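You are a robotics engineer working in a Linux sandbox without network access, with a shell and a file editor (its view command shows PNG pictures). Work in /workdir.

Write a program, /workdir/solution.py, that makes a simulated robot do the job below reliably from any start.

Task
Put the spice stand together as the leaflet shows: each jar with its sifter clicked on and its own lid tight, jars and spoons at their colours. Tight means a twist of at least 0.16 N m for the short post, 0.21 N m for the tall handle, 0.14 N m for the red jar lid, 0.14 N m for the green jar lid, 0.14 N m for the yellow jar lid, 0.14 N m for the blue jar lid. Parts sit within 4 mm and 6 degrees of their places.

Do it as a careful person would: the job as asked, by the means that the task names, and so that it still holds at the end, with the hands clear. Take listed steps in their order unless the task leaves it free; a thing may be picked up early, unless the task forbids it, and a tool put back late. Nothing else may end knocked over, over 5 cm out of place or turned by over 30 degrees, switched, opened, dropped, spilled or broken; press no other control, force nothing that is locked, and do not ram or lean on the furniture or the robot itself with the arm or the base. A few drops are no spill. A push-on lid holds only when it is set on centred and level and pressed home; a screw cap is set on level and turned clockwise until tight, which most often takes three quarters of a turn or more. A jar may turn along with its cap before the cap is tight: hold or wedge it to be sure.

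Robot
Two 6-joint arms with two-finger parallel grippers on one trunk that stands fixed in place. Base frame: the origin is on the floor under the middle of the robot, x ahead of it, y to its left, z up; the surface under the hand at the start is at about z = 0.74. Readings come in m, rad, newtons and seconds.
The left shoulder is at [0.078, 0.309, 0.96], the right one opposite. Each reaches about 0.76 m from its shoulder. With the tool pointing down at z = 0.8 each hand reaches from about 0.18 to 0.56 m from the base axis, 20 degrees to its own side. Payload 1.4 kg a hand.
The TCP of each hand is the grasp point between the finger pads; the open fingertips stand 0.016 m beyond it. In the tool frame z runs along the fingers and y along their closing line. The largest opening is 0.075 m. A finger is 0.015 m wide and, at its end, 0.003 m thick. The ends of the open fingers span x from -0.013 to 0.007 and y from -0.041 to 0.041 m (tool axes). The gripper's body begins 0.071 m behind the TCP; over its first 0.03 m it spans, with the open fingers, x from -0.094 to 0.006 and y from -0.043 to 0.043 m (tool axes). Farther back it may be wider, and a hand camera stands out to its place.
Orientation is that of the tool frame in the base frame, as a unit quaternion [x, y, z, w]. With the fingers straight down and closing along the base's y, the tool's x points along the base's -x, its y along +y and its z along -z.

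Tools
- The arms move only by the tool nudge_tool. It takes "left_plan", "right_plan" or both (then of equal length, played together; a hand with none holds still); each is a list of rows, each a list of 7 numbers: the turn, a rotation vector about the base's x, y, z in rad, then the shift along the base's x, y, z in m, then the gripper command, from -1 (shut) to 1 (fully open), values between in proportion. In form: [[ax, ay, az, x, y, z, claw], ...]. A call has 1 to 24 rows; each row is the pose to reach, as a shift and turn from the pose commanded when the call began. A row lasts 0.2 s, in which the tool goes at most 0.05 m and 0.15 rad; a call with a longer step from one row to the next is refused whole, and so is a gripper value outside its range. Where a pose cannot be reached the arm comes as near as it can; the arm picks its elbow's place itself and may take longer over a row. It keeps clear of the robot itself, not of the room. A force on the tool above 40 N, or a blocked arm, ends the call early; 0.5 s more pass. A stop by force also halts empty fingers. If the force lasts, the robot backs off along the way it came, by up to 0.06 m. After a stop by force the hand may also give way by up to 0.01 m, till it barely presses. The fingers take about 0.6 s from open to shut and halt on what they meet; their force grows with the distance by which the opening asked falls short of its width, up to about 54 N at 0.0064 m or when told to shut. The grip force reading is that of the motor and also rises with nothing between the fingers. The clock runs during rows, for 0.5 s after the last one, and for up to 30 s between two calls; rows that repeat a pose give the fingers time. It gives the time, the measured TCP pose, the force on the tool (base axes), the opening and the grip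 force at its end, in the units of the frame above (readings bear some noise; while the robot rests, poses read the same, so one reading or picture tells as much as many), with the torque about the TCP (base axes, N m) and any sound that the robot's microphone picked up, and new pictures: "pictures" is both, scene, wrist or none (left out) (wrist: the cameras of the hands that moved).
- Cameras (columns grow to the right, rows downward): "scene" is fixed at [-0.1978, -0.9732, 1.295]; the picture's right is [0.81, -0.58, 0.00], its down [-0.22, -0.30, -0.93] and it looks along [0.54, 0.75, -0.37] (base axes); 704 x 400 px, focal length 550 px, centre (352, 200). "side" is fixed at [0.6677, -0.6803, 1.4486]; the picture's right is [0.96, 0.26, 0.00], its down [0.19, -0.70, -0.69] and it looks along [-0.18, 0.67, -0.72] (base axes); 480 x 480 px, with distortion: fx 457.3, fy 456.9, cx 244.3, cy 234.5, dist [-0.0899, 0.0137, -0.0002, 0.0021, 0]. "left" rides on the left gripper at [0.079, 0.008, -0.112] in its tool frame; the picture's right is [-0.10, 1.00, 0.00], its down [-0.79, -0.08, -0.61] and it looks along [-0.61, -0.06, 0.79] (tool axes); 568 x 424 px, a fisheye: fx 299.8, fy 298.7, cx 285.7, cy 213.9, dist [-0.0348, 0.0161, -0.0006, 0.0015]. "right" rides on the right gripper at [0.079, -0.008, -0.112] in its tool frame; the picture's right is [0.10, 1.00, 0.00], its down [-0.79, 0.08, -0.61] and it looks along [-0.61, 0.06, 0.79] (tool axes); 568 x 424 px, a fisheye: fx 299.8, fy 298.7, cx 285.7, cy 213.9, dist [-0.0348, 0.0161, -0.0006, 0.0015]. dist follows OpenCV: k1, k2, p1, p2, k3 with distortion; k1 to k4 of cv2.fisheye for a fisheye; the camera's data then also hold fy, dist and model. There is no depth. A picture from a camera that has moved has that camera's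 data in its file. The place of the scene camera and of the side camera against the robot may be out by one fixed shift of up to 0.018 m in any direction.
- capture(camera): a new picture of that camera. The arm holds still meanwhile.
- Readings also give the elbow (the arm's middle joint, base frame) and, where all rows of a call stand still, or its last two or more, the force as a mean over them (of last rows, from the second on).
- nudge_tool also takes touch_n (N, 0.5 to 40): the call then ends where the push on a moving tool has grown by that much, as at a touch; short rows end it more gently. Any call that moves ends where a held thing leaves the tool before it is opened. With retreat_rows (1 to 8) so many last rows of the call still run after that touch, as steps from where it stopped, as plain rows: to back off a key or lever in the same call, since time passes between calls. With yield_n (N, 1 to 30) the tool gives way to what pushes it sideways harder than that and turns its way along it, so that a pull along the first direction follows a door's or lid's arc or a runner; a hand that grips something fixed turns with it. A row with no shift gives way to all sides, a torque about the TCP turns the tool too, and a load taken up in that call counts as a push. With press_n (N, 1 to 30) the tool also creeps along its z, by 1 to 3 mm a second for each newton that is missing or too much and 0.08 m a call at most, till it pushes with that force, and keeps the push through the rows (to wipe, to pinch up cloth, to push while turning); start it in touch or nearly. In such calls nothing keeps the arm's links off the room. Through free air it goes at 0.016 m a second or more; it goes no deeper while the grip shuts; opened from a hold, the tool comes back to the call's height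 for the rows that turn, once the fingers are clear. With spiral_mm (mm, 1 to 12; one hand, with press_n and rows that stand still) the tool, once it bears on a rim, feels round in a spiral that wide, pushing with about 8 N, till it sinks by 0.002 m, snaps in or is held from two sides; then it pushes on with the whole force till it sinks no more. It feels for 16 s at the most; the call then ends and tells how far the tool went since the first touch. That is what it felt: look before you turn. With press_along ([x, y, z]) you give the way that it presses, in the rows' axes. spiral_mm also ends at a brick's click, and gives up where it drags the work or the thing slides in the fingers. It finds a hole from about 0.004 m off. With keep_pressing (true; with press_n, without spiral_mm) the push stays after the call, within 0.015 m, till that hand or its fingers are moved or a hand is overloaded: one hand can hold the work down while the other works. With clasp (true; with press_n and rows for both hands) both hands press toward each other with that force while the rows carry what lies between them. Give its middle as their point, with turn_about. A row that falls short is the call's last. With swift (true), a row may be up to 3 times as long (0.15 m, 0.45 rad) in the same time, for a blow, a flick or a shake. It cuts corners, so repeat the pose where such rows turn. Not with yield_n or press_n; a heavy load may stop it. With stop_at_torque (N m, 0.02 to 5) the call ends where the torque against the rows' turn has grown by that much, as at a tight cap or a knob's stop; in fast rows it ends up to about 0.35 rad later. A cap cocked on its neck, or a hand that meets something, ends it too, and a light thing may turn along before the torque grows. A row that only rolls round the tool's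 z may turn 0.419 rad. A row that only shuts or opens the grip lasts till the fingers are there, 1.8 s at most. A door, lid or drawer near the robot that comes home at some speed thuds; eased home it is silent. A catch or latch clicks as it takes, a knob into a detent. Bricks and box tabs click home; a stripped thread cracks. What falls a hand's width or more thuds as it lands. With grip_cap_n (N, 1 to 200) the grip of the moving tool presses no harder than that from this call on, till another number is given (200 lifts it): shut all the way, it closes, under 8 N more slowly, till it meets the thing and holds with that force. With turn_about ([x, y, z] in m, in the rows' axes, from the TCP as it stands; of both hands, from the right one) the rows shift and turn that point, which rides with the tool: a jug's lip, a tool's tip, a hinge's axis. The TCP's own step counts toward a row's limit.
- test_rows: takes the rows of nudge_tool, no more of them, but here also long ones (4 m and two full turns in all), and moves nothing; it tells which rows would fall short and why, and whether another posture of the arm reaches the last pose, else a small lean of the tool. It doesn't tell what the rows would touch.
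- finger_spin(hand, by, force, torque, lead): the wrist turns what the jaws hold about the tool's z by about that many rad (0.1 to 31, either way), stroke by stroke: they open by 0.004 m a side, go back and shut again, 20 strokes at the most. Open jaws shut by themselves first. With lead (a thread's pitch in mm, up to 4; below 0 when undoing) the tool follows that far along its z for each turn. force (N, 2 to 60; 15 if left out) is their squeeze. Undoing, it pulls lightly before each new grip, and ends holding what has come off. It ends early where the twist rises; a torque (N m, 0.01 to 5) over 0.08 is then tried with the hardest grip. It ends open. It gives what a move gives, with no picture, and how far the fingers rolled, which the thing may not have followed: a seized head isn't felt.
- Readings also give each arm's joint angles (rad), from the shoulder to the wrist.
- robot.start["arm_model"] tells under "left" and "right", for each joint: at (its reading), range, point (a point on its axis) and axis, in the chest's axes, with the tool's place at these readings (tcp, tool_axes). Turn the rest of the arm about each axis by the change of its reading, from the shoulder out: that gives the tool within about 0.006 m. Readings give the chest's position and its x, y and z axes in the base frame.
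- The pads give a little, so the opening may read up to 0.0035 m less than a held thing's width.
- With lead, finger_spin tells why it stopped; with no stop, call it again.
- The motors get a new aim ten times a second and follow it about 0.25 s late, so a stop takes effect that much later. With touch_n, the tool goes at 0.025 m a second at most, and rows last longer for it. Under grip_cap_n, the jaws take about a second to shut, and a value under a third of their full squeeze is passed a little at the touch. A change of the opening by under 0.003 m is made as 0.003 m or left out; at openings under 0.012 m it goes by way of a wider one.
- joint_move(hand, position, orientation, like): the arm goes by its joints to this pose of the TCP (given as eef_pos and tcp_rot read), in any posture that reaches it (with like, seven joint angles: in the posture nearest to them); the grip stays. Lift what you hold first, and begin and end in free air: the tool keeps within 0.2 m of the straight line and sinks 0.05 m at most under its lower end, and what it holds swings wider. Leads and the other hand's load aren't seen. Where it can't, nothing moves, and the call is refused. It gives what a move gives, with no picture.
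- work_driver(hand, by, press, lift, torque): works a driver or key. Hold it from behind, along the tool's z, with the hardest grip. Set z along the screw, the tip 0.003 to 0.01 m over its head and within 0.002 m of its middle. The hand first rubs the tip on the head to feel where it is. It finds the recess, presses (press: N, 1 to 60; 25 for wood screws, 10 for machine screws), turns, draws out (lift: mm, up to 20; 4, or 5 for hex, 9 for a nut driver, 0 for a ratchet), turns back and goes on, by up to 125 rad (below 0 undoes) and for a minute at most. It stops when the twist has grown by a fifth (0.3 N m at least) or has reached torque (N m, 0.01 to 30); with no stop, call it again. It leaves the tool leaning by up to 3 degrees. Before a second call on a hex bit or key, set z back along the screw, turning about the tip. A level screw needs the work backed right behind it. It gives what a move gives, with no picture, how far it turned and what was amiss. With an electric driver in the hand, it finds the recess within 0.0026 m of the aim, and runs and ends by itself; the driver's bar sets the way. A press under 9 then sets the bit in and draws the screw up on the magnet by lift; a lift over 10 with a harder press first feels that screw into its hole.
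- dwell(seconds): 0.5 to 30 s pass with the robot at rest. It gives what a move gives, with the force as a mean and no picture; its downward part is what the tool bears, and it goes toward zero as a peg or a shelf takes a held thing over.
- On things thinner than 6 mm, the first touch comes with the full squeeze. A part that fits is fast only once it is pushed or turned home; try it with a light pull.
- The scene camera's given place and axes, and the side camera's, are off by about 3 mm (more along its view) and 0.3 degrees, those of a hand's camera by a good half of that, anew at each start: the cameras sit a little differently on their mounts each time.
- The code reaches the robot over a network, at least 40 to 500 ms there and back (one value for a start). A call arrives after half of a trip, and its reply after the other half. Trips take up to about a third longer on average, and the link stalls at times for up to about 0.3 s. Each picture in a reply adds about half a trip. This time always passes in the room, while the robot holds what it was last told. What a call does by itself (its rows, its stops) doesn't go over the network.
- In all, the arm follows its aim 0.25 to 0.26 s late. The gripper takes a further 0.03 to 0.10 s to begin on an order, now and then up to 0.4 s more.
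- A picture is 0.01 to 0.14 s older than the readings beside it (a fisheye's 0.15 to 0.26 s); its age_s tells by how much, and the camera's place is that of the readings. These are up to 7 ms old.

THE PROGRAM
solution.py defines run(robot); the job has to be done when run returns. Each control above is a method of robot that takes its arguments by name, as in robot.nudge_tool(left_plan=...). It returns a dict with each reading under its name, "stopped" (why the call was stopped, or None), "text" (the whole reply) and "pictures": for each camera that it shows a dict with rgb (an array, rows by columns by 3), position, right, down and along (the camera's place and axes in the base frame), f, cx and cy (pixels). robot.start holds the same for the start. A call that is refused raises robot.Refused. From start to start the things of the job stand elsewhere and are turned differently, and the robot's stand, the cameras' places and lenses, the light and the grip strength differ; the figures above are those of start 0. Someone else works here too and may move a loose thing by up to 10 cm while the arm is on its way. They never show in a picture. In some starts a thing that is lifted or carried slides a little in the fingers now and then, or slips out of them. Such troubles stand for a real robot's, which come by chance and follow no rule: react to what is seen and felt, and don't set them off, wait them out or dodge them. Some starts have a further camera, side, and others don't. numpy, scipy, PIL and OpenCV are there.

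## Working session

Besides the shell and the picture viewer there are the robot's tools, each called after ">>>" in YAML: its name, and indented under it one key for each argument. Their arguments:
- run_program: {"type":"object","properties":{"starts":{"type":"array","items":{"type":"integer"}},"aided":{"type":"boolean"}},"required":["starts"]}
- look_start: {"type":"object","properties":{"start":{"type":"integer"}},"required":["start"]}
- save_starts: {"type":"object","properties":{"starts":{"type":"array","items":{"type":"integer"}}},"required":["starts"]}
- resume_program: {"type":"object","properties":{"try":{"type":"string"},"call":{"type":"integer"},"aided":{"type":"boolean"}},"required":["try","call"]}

Start 0 reads:
time_s: 0.0
left_eef_pos: [0.2762, 0.4399, 0.9904]
left_tcp_rot: [-0.002, 1.0, 0.007, -0.008]
left_force: [1.0, -0.1, 0.6]
left_moment: [0.01, 0.02, 0.01]
left_finger_gap: 0.075
left_grasp_force: 0.0
left_joint angles: [-0.483, 0.094, 0.0, 1.688, 1.367, 1.59, -0.478]
left_elbow: [0.0999, 0.321, 1.2231]
right_eef_pos: [0.331, -0.216, 0.9966]
right_tcp_rot: [0.0, 1.0, 0.008, 0.004]
right_force: [0.0, -0.4, 0.0]
right_moment: [0.02, -0.01, -0.01]
right_finger_gap: 0.075
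right_grasp_force: 0.0
right_joint angles: [0.255, 0.195, 0.0, 1.541, 1.393, 1.559, 0.255]
right_elbow: [0.1291, -0.2821, 1.219]
chest position: [0.0, 0.0, 0.9599]
chest axes: [[1.0, 0.0, 0.0], [0.0, 1.0, 0.0], [0.0, 0.0, 1.0]]
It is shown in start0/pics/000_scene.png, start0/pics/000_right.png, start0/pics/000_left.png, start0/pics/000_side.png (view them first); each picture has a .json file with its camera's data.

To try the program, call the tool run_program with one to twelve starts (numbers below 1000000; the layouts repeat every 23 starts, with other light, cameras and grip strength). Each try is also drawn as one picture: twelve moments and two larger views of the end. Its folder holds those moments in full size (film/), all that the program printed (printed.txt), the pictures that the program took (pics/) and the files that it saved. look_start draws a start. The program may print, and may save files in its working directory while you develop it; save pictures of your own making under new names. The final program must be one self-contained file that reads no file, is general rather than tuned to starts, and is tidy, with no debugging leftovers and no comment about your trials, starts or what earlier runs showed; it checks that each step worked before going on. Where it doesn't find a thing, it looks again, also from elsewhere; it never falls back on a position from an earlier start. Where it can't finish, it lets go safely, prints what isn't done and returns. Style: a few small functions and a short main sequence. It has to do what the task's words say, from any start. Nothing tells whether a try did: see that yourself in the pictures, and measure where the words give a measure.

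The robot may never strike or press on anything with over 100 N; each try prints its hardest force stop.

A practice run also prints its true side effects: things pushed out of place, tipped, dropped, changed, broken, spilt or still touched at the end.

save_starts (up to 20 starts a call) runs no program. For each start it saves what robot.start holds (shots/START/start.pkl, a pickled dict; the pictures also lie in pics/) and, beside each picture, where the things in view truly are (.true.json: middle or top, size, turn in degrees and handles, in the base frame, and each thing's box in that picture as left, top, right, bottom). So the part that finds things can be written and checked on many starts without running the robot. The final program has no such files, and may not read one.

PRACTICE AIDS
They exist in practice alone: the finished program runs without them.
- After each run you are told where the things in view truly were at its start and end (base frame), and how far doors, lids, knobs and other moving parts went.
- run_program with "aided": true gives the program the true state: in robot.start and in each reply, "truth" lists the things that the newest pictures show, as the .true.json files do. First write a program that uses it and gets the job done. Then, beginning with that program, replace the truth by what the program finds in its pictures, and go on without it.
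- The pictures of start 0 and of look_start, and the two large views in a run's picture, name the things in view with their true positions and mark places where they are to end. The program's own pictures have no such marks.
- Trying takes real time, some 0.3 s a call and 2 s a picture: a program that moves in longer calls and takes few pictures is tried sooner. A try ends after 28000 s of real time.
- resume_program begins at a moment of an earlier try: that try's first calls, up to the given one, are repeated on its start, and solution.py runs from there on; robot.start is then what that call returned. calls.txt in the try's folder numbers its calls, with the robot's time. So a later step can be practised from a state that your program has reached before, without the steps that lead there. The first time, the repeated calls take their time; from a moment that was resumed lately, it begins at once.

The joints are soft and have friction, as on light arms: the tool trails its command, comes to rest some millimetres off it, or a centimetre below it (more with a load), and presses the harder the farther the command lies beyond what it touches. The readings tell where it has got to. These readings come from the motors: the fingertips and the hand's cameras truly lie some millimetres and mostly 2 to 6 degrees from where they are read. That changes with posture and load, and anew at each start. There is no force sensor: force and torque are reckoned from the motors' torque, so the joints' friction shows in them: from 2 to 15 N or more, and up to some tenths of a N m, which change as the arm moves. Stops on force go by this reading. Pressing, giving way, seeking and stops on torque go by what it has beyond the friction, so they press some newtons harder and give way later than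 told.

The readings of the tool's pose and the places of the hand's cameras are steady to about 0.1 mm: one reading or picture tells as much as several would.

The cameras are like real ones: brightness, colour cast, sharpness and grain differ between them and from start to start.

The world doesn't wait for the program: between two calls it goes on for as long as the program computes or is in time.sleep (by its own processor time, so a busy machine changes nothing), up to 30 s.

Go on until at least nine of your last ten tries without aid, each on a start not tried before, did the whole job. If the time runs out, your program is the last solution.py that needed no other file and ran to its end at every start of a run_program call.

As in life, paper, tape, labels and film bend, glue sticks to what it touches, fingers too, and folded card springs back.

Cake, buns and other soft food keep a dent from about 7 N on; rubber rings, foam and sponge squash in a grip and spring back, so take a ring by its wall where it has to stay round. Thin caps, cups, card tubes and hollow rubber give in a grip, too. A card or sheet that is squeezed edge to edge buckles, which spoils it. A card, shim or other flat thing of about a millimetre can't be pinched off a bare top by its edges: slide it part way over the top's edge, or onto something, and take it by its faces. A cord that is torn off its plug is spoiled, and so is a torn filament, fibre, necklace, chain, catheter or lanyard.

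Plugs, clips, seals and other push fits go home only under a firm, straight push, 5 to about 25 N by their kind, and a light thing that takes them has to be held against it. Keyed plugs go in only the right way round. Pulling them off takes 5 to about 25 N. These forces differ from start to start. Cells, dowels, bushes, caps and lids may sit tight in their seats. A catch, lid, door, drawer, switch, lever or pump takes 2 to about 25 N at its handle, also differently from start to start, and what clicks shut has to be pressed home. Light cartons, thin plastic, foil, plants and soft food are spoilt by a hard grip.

```bash
cd /workdir; ls -laR . | head -50; cat start0/pics/*.json; nproc; free -g; python3 -c "import cv2, scipy, numpy; print(cv2.__version__, scipy.__version__, numpy.__version__)"; python3 --version; pip list 2>/dev/null
```

```text
.:
total 16
drwxr-xr-x  4 agent agent 4096 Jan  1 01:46 .
drwxr-xr-x 22 root  root  4096 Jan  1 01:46 ..
drwxr-xr-x  2 agent agent 4096 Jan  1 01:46 pics
drwxr-xr-x  3 agent agent 4096 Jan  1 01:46 start0

./pics:
total 8
drwxr-xr-x 2 agent agent 4096 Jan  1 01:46 .
drwxr-xr-x 4 agent agent 4096 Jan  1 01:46 ..

./start0:
total 12
drwxr-xr-x 3 agent agent 4096 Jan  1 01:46 .
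drwxr-xr-x 4 agent agent 4096 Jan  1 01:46 ..
drwxr-xr-x 2 agent agent 4096 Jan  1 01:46 pics

./start0/pics:
total 1536
drwxr-xr-x 2 agent agent   4096 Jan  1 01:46 .
drwxr-xr-x 3 agent agent   4096 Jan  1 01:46 ..
-rw-r--r-- 1 agent agent    275 Jan  1  1970 000_left.json
-rw-r--r-- 1 agent agent 380959 Jan  1  1970 000_left.png
-rw-r--r-- 1 agent agent    276 Jan  1  1970 000_right.json
-rw-r--r-- 1 agent agent 344075 Jan  1  1970 000_right.png
-rw-r--r-- 1 agent agent    199 Jan  1  1970 000_scene.json
-rw-r--r-- 1 agent agent 447183 Jan  1  1970 000_scene.png
-rw-r--r-- 1 agent agent    277 Jan  1  1970 000_side.json
-rw-r--r-- 1 agent agent 364306 Jan  1  1970 000_side.png
{"position": [0.199, 0.4459, 1.1048], "right": [0.0935, 0.9956, 0.0116], "down": [0.7961, -0.0818, 0.5997], "along": [0.5979, -0.0469, -0.8002], "f": 299.8, "cx": 285.7, "cy": 213.9, "fy": 298.7, "dist": [-0.0348, 0.0161, -0.0006, 0.0015], "model": "fisheye", "age_s": 0.207}{"position": [0.2517, -0.2263, 1.1084], "right": [-0.0982, 0.9951, 0.0135], "down": [0.7815, 0.0687, 0.6201], "along": [0.6161, 0.0714, -0.7845], "f": 299.8, "cx": 285.7, "cy": 213.9, "fy": 298.7, "dist": [-0.0348, 0.0161, -0.0006, 0.0015], "model": "fisheye", "age_s": 0.245}{"position": [-0.1978, -0.9732, 1.295], "right": [0.8134, -0.5817, 0.0], "down": [-0.2168, -0.3032, -0.9279], "along": [0.5398, 0.7548, -0.3727], "f": 549.5, "cx": 352.0, "cy": 200.0, "age_s": 0.018}{"position": [0.6677, -0.6803, 1.4486], "right": [0.9644, 0.2644, 0.0], "down": [0.1912, -0.6976, -0.6905], "along": [-0.1825, 0.6659, -0.7233], "f": 457.3, "cx": 244.3, "cy": 234.5, "fy": 456.9, "dist": [-0.0899, 0.0137, -0.0002, 0.0021, 0], "model": "radial", "age_s": 0.021}2
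               total        used        free      shared  buff/cache   available
Mem:               3           0           3           0           0           3
Swap:              0           0           0
4.12.0 1.16.1 2.3.5
Python 3.13.15
```

View /workdir/start0/pics/000_scene.png

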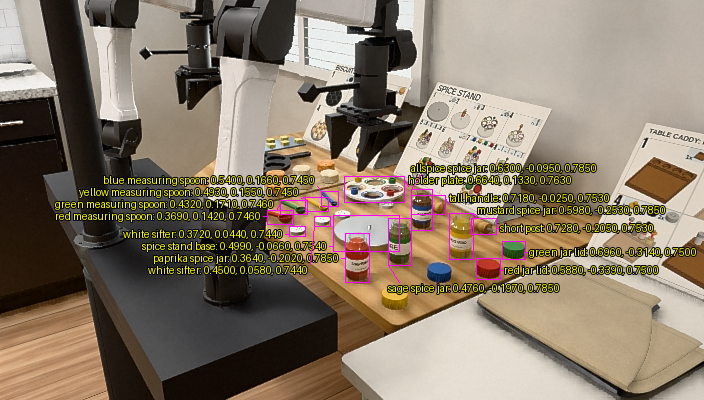

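View /workdir/start0/pics/000_right.png

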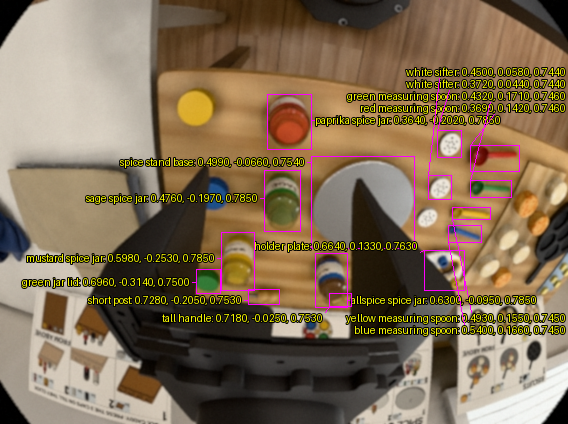

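View /workdir/start0/pics/000_left.png

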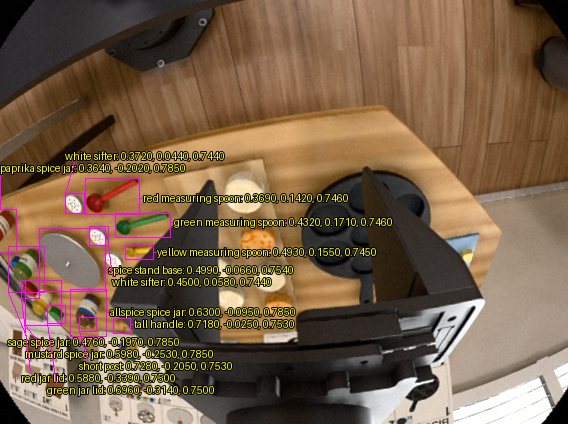

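View /workdir/start0/pics/000_side.png

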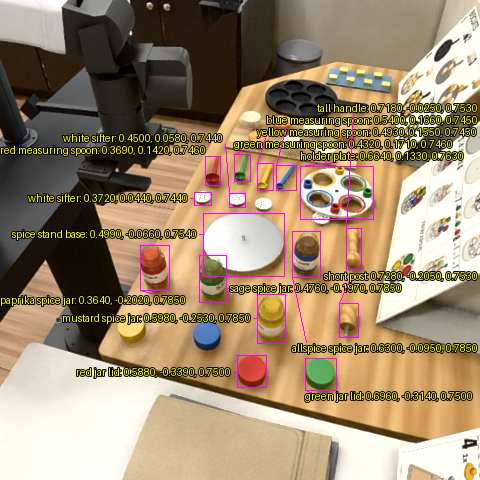

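>>> save_starts:
  starts: [0,1,2,3,4,5,6,7,8,9,10,11,12,13,14,15,16,17,18,19]

```text
shots/0: start.pkl, pics/000_scene.true.json, pics/000_right.true.json, pics/000_left.true.json, pics/000_side.true.json
shots/1: start.pkl, pics/000_scene.true.json, pics/000_right.true.json, pics/000_left.true.json, pics/000_side.true.json
shots/2: start.pkl, pics/000_scene.true.json, pics/000_right.true.json, pics/000_left.true.json, pics/000_side.true.json
shots/3: start.pkl, pics/000_scene.true.json, pics/000_right.true.json, pics/000_left.true.json, pics/000_side.true.json
shots/4: start.pkl, pics/000_scene.true.json, pics/000_right.true.json, pics/000_left.true.json, pics/000_side.true.json
shots/5: start.pkl, pics/000_scene.true.json, pics/000_right.true.json, pics/000_left.true.json, pics/000_side.true.json
shots/6: start.pkl, pics/000_scene.true.json, pics/000_right.true.json, pics/000_left.true.json, pics/000_side.true.json
shots/7: start.pkl, pics/000_scene.true.json, pics/000_right.true.json, pics/000_left.true.json, pics/000_side.true.json
shots/8: start.pkl, pics/000_scene.true.json, pics/000_right.true.json, pics/000_left.true.json, pics/000_side.true.json
shots/9: start.pkl, pics/000_scene.true.json, pics/000_right.true.json, pics/000_left.true.json, pics/000_side.true.json
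shots/10: start.pkl, pics/000_scene.true.json, pics/000_right.true.json, pics/000_left.true.json, pics/000_side.true.json
shots/11: start.pkl, pics/000_scene.true.json, pics/000_right.true.json, pics/000_left.true.json, pics/000_side.true.json
shots/12: start.pkl, pics/000_scene.true.json, pics/000_right.true.json, pics/000_left.true.json, pics/000_side.true.json
shots/13: start.pkl, pics/000_scene.true.json, pics/000_right.true.json, pics/000_left.true.json, pics/000_side.true.json
shots/14: start.pkl, pics/000_scene.true.json, pics/000_right.true.json, pics/000_left.true.json, pics/000_side.true.json
shots/15: start.pkl, pics/000_scene.true.json, pics/000_right.true.json, pics/000_left.true.json, pics/000_side.true.json
shots/16: start.pkl, pics/000_scene.true.json, pics/000_right.true.json, pics/000_left.true.json, pics/000_side.true.json
shots/17: start.pkl, pics/000_scene.true.json, pics/000_right.true.json, pics/000_left.true.json, pics/000_side.true.json
shots/18: start.pkl, pics/000_scene.true.json, pics/000_right.true.json, pics/000_left.true.json, pics/000_side.true.json
shots/19: start.pkl, pics/000_scene.true.json, pics/000_right.true.json, pics/000_left.true.json, pics/000_side.true.json
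```

>>> save_starts:
  starts: [20,21,22,23,24,25,26,27,28,29,30,31,32,33,34,35,36,37,38,39]

```text
shots/20: start.pkl, pics/000_scene.true.json, pics/000_right.true.json, pics/000_left.true.json, pics/000_side.true.json
shots/21: start.pkl, pics/000_scene.true.json, pics/000_right.true.json, pics/000_left.true.json, pics/000_side.true.json
shots/22: start.pkl, pics/000_scene.true.json, pics/000_right.true.json, pics/000_left.true.json, pics/000_side.true.json
shots/23: start.pkl, pics/000_scene.true.json, pics/000_right.true.json, pics/000_left.true.json, pics/000_side.true.json
shots/24: start.pkl, pics/000_scene.true.json, pics/000_right.true.json, pics/000_left.true.json, pics/000_side.true.json
shots/25: start.pkl, pics/000_scene.true.json, pics/000_right.true.json, pics/000_left.true.json, pics/000_side.true.json
shots/26: start.pkl, pics/000_scene.true.json, pics/000_right.true.json, pics/000_left.true.json, pics/000_side.true.json
shots/27: start.pkl, pics/000_scene.true.json, pics/000_right.true.json, pics/000_left.true.json, pics/000_side.true.json
shots/28: start.pkl, pics/000_scene.true.json, pics/000_right.true.json, pics/000_left.true.json, pics/000_side.true.json
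shots/29: start.pkl, pics/000_scene.true.json, pics/000_right.true.json, pics/000_left.true.json, pics/000_side.true.json
shots/30: start.pkl, pics/000_scene.true.json, pics/000_right.true.json, pics/000_left.true.json, pics/000_side.true.json
shots/31: start.pkl, pics/000_scene.true.json, pics/000_right.true.json, pics/000_left.true.json, pics/000_side.true.json
shots/32: start.pkl, pics/000_scene.true.json, pics/000_right.true.json, pics/000_left.true.json, pics/000_side.true.json
shots/33: start.pkl, pics/000_scene.true.json, pics/000_right.true.json, pics/000_left.true.json, pics/000_side.true.json
shots/34: start.pkl, pics/000_scene.true.json, pics/000_right.true.json, pics/000_left.true.json, pics/000_side.true.json
shots/35: start.pkl, pics/000_scene.true.json, pics/000_right.true.json, pics/000_left.true.json, pics/000_side.true.json
shots/36: start.pkl, pics/000_scene.true.json, pics/000_right.true.json, pics/000_left.true.json, pics/000_side.true.json
shots/37: start.pkl, pics/000_scene.true.json, pics/000_right.true.json, pics/000_left.true.json, pics/000_side.true.json
shots/38: start.pkl, pics/000_scene.true.json, pics/000_right.true.json, pics/000_left.true.json, pics/000_side.true.json
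shots/39: start.pkl, pics/000_scene.true.json, pics/000_right.true.json, pics/000_left.true.json, pics/000_side.true.json
```

```bash
cd /workdir; ls -la shots/0 shots/0/pics; cat shots/0/pics/000_side.true.json; python3 -c "
import pickle
s=pickle.load(open('shots/0/start.pkl','rb'))
for k,v in s.items():
    if k=='pictures':
        for c,p in v.items():
            print(c,{kk:(vv if kk!='rgb' else vv.shape) for kk,vv in p.items()})
    else: print(k,':',v)
"
```

```text
shots/0:
total 2932
drwxr-xr-x  3 agent agent    4096 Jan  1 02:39 .
drwxr-xr-x 42 agent agent    4096 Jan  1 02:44 ..
drwxr-xr-x  2 agent agent    4096 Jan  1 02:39 pics
-rw-r--r--  1 agent agent 2986334 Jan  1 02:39 start.pkl

shots/0/pics:
total 1500
drwxr-xr-x 2 agent agent   4096 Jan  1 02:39 .
drwxr-xr-x 3 agent agent   4096 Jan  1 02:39 ..
-rw-r--r-- 1 agent agent    275 Jan  1  1970 000_left.json
-rw-r--r-- 1 agent agent 374035 Jan  1  1970 000_left.png
-rw-r--r-- 1 agent agent   2780 Jan  1  1970 000_left.true.json
-rw-r--r-- 1 agent agent    276 Jan  1  1970 000_right.json
-rw-r--r-- 1 agent agent 323674 Jan  1  1970 000_right.png
-rw-r--r-- 1 agent agent   2826 Jan  1  1970 000_right.true.json
-rw-r--r-- 1 agent agent    199 Jan  1  1970 000_scene.json
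-rw-r--r-- 1 agent agent 435744 Jan  1  1970 000_scene.png
-rw-r--r-- 1 agent agent   2856 Jan  1  1970 000_scene.true.json
-rw-r--r-- 1 agent agent    277 Jan  1  1970 000_side.json
-rw-r--r-- 1 agent agent 349419 Jan  1  1970 000_side.png
-rw-r--r-- 1 agent agent   2856 Jan  1  1970 000_side.true.json
{"time_s": 0.0, "things": [{"name": "spice stand base", "centre": [0.499, -0.066, 0.754], "size": [0.164, 0.164, 0.028], "yaw": -89.0, "tilt": 0, "foot_top_z": [0.74, 0.768], "box": [203, 213, 284, 276]}, {"name": "holder plate", "centre": [0.664, 0.133, 0.763], "size": [0.164, 0.164, 0.022], "yaw": -87.0, "tilt": 0, "foot_top_z": [0.752, 0.774], "box": [300, 166, 373, 219]}, {"name": "paprika spice jar", "centre": [0.364, -0.202, 0.785], "size": [0.046, 0.046, 0.091], "yaw": 170.0, "tilt": 0, "foot_top_z": [0.74, 0.831], "box": [140, 245, 169, 290]}, {"name": "red measuring spoon", "centre": [0.369, 0.142, 0.746], "size": [0.036, 0.019, 0.112], "yaw": -170.0, "tilt": 84, "foot_top_z": [0.731, 0.761], "box": [205, 156, 220, 185]}, {"name": "sage spice jar", "centre": [0.476, -0.197, 0.785], "size": [0.046, 0.046, 0.091], "yaw": -96.0, "tilt": 0, "foot_top_z": [0.74, 0.831], "box": [199, 255, 226, 302]}, {"name": "green measuring spoon", "centre": [0.432, 0.171, 0.746], "size": [0.029, 0.015, 0.105], "yaw": -176.0, "tilt": 87, "foot_top_z": [0.735, 0.757], "box": [234, 154, 250, 181]}, {"name": "mustard spice jar", "centre": [0.598, -0.253, 0.785], "size": [0.046, 0.046, 0.091], "yaw": -66.0, "tilt": 0, "foot_top_z": [0.74, 0.831], "box": [257, 294, 285, 343]}, {"name": "yellow measuring spoon", "centre": [0.493, 0.155, 0.745], "size": [0.024, 0.013, 0.1], "yaw": 179.0, "tilt": 88, "foot_top_z": [0.738, 0.753], "box": [257, 163, 273, 190]}, {"name": "allspice spice jar", "centre":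 [0.63, -0.095, 0.785], "size": [0.046, 0.046, 0.091], "yaw": -21.0, "tilt": 0, "foot_top_z": [0.74, 0.831], "box": [292, 231, 320, 277]}, {"name": "blue measuring spoon", "centre": [0.54, 0.166, 0.745], "size": [0.019, 0.01, 0.096], "yaw": 168.0, "tilt": 90, "foot_top_z": [0.74, 0.75], "box": [276, 165, 296, 190]}, {"name": "short post", "centre": [0.728, -0.205, 0.753], "size": [0.027, 0.027, 0.06], "yaw": -90.0, "tilt": 90, "foot_top_z": [0.74, 0.767], "box": [339, 303, 358, 337]}, {"name": "tall handle", "centre": [0.718, -0.025, 0.753], "size": [0.03, 0.03, 0.097], "yaw": 13.0, "tilt": 87, "foot_top_z": [0.731, 0.775], "box": [346, 228, 361, 269]}, {"name": "white sifter", "centre": [0.372, 0.044, 0.744], "size": [0.037, 0.037, 0.009], "yaw": -84.0, "tilt": 0, "foot_top_z": [0.74, 0.749], "box": [194, 192, 211, 205]}, {"name": "red jar lid", "centre": [0.588, -0.339, 0.75], "size": [0.046, 0.046, 0.021], "yaw": -97.0, "tilt": 0, "foot_top_z": [0.74, 0.761], "box": [237, 355, 266, 387]}, {"name": "white sifter", "centre": [0.45, 0.058, 0.744], "size": [0.037, 0.037, 0.009], "yaw": 82.0, "tilt": 0, "foot_top_z": [0.74, 0.749], "box": [229, 193, 245, 207]}, {"name": "green jar lid", "centre": [0.696, -0.314, 0.75], "size": [0.046, 0.046, 0.021], "yaw": -90.0, "tilt": 0, "foot_top_z": [0.74, 0.761], "box": [305, 358, 336, 390]}]}stopped : None
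text : time_s: 0.0
left_eef_pos: [0.2762, 0.4399, 0.9904]
left_tcp_rot: [-0.002, 1.0, 0.007, -0.008]
left_force: [1.0, -0.1, 0.6]
left_moment: [0.01, 0.02, 0.01]
left_finger_gap: 0.075
left_grasp_force: 0.0
left_joint angles: [-0.483, 0.094, 0.0, 1.688, 1.367, 1.59, -0.478]
left_elbow: [0.0999, 0.321, 1.2231]
right_eef_pos: [0.331, -0.216, 0.9966]
right_tcp_rot: [0.0, 1.0, 0.008, 0.004]
right_force: [0.0, -0.4, 0.0]
right_moment: [0.02, -0.01, -0.01]
right_finger_gap: 0.075
right_grasp_force: 0.0
right_joint angles: [0.255, 0.195, 0.0, 1.541, 1.393, 1.559, 0.255]
right_elbow: [0.1291, -0.2821, 1.219]
chest position: [0.0, 0.0, 0.9599]
chest axes: [[1.0, 0.0, 0.0], [0.0, 1.0, 0.0], [0.0, 0.0, 1.0]]
time_s : 0.0
left_eef_pos : [0.2762, 0.4399, 0.9904]
left_tcp_rot : [-0.002, 1.0, 0.007, -0.008]
left_force : [1.0, -0.1, 0.6]
left_moment : [0.01, 0.02, 0.01]
left_finger_gap : 0.075
left_grasp_force : 0.0
left_joint angles : [-0.483, 0.094, 0.0, 1.688, 1.367, 1.59, -0.478]
left_elbow : [0.0999, 0.321, 1.2231]
right_eef_pos : [0.331, -0.216, 0.9966]
right_tcp_rot : [0.0, 1.0, 0.008, 0.004]
right_force : [0.0, -0.4, 0.0]
right_moment : [0.02, -0.01, -0.01]
right_finger_gap : 0.075
right_grasp_force : 0.0
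right_joint angles : [0.255, 0.195, 0.0, 1.541, 1.393, 1.559, 0.255]
right_elbow : [0.1291, -0.2821, 1.219]
chest position : [0.0, 0.0, 0.9599]
chest axes : [[1.0, 0.0, 0.0], [0.0, 1.0, 0.0], [0.0, 0.0, 1.0]]
scene {'position': array([-0.1978, -0.9732,  1.295 ]), 'right': array([ 0.8134, -0.5817,  0.    ]), 'down': array([-0.2168, -0.3032, -0.9279]), 'along': array([ 0.5398,  0.7548, -0.3727]), 'f': 549.5, 'cx': 352.0, 'cy': 200.0, 'age_s': 0.018, 'rgb': (400, 704, 3)}
right {'position': array([ 0.2517, -0.2263,  1.1084]), 'right': array([-0.0982,  0.9951,  0.0135]), 'down': array([0.7815, 0.0687, 0.6201]), 'along': array([ 0.6161,  0.0714, -0.7845]), 'f': 299.8, 'cx': 285.7, 'cy': 213.9, 'fy': 298.7, 'dist': array([-0.0348,  0.0161, -0.0006,  0.0015]), 'model': 'fisheye', 'age_s': 0.245, 'rgb': (424, 568, 3)}
left {'position': array([0.199 , 0.4459, 1.1048]), 'right': array([0.0935, 0.9956, 0.0116]), 'down': array([ 0.7961, -0.0818,  0.5997]), 'along': array([ 0.5979, -0.0469, -0.8002]), 'f': 299.8, 'cx': 285.7, 'cy': 213.9, 'fy': 298.7, 'dist': array([-0.0348,  0.0161, -0.0006,  0.0015]), 'model': 'fisheye', 'age_s': 0.207, 'rgb': (424, 568, 3)}
side {'position': array([ 0.6677, -0.6803,  1.4486]), 'right': array([0.9644, 0.2644, 0.    ]), 'down': array([ 0.1912, -0.6976, -0.6905]), 'along': array([-0.1825,  0.6659, -0.7233]), 'f': 457.3, 'cx': 244.3, 'cy': 234.5, 'fy': 456.9, 'dist': array([-0.0899,  0.0137, -0.0002,  0.0021,  0.    ]), 'model': 'radial', 'age_s': 0.021, 'rgb': (480, 480, 3)}
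arm_model : {'left': {'at': [-0.48276, 0.09425, 0.0, 1.68826, 1.36572, 1.59017, -0.47909], 'range': [[-2.58309, 3.01942], [-1.53589, 2.05949], [0.0, 0.0], [0.03491, 3.05433], [-1.53589, 1.53589], [0.03491, 3.10669], [-2.05949, 2.05949]], 'point': [[0.06, 0.3, -0.0409], [0.0777, 0.3093, 0.0], [0.0777, 0.3093, 0.0], [0.0997, 0.3208, 0.2628], [0.3231, 0.4378, 0.27], [0.3576, 0.4559, 0.1957], [0.3221, 0.4381, 0.1607]], 'axis': [[0.0, 0.0, -1.0], [-0.4642, 0.8858, 0.0], [0.0, 0.0, 0.0], [-0.4642, 0.8858, 0.0], [-0.4642, 0.8858, 0.0], [0.8857, 0.4641, -0.0067], [0.015, -0.0141, 0.9998]], 'slides': [False, False, False, False, False, False, False], 'tcp': [0.2761, 0.4398, 0.0304], 'tool_axes': [[-0.9999, -0.0037, 0.0149], [-0.0035, 0.9999, 0.0141], [-0.015, 0.0141, -0.9998]]}, 'right': {'at': [0.25482, 0.19618, 0.0, 1.54182, 1.3919, 1.55823, 0.25464], 'range': [[-2.58309, 3.01942], [-1.53589, 2.05949], [0.0, 0.0], [0.03491, 3.05433], [-1.53589, 1.53589], [0.03491, 3.10669], [-2.05949, 2.05949]], 'point': [[0.06, -0.3, -0.0409], [0.0793, -0.2949, 0.0], [0.0793, -0.2949, 0.0], [0.1292, -0.282, 0.2589], [0.3726, -0.2185, 0.2773], [0.4117, -0.2084, 0.2038], [0.3737, -0.2178, 0.168]], 'axis': [[0.0, 0.0, 1.0], [-0.2521, 0.9677, 0.0], [0.0, 0.0, 0.0], [-0.2521, 0.9677, 0.0], [-0.2521, 0.9677, 0.0], [-0.9676, -0.2521, -0.0116], [0.0081, 0.015, -0.9999]], 'slides': [False, False, False, False, False, False, False], 'tcp': [0.3308, -0.2159, 0.0367], 'tool_axes': [[-1.0, -0.0003, -0.0081], [-0.0004, 0.9999, 0.015], [0.0081, 0.015, -0.9999]]}}
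```

```bash
cd /workdir; ls; python3 -c "
import cv2
im=cv2.imread('shots/0/pics/000_scene.png')
c=im[70:320,250:560]
cv2.imwrite('pics/a.png',cv2.resize(c,None,fx=4,fy=4,interpolation=cv2.INTER_CUBIC))
im=cv2.imread('shots/0/pics/000_side.png')
c=im[100:400,100:480]
cv2.imwrite('pics/b.png',cv2.resize(c,None,fx=3.3,fy=3.3,interpolation=cv2.INTER_CUBIC))
im=cv2.imread('shots/0/pics/000_right.png')
cv2.imwrite('pics/c.png',cv2.resize(im,None,fx=2.2,fy=2.2,interpolation=cv2.INTER_CUBIC))
"
```

```text
pics
shots
start0
```

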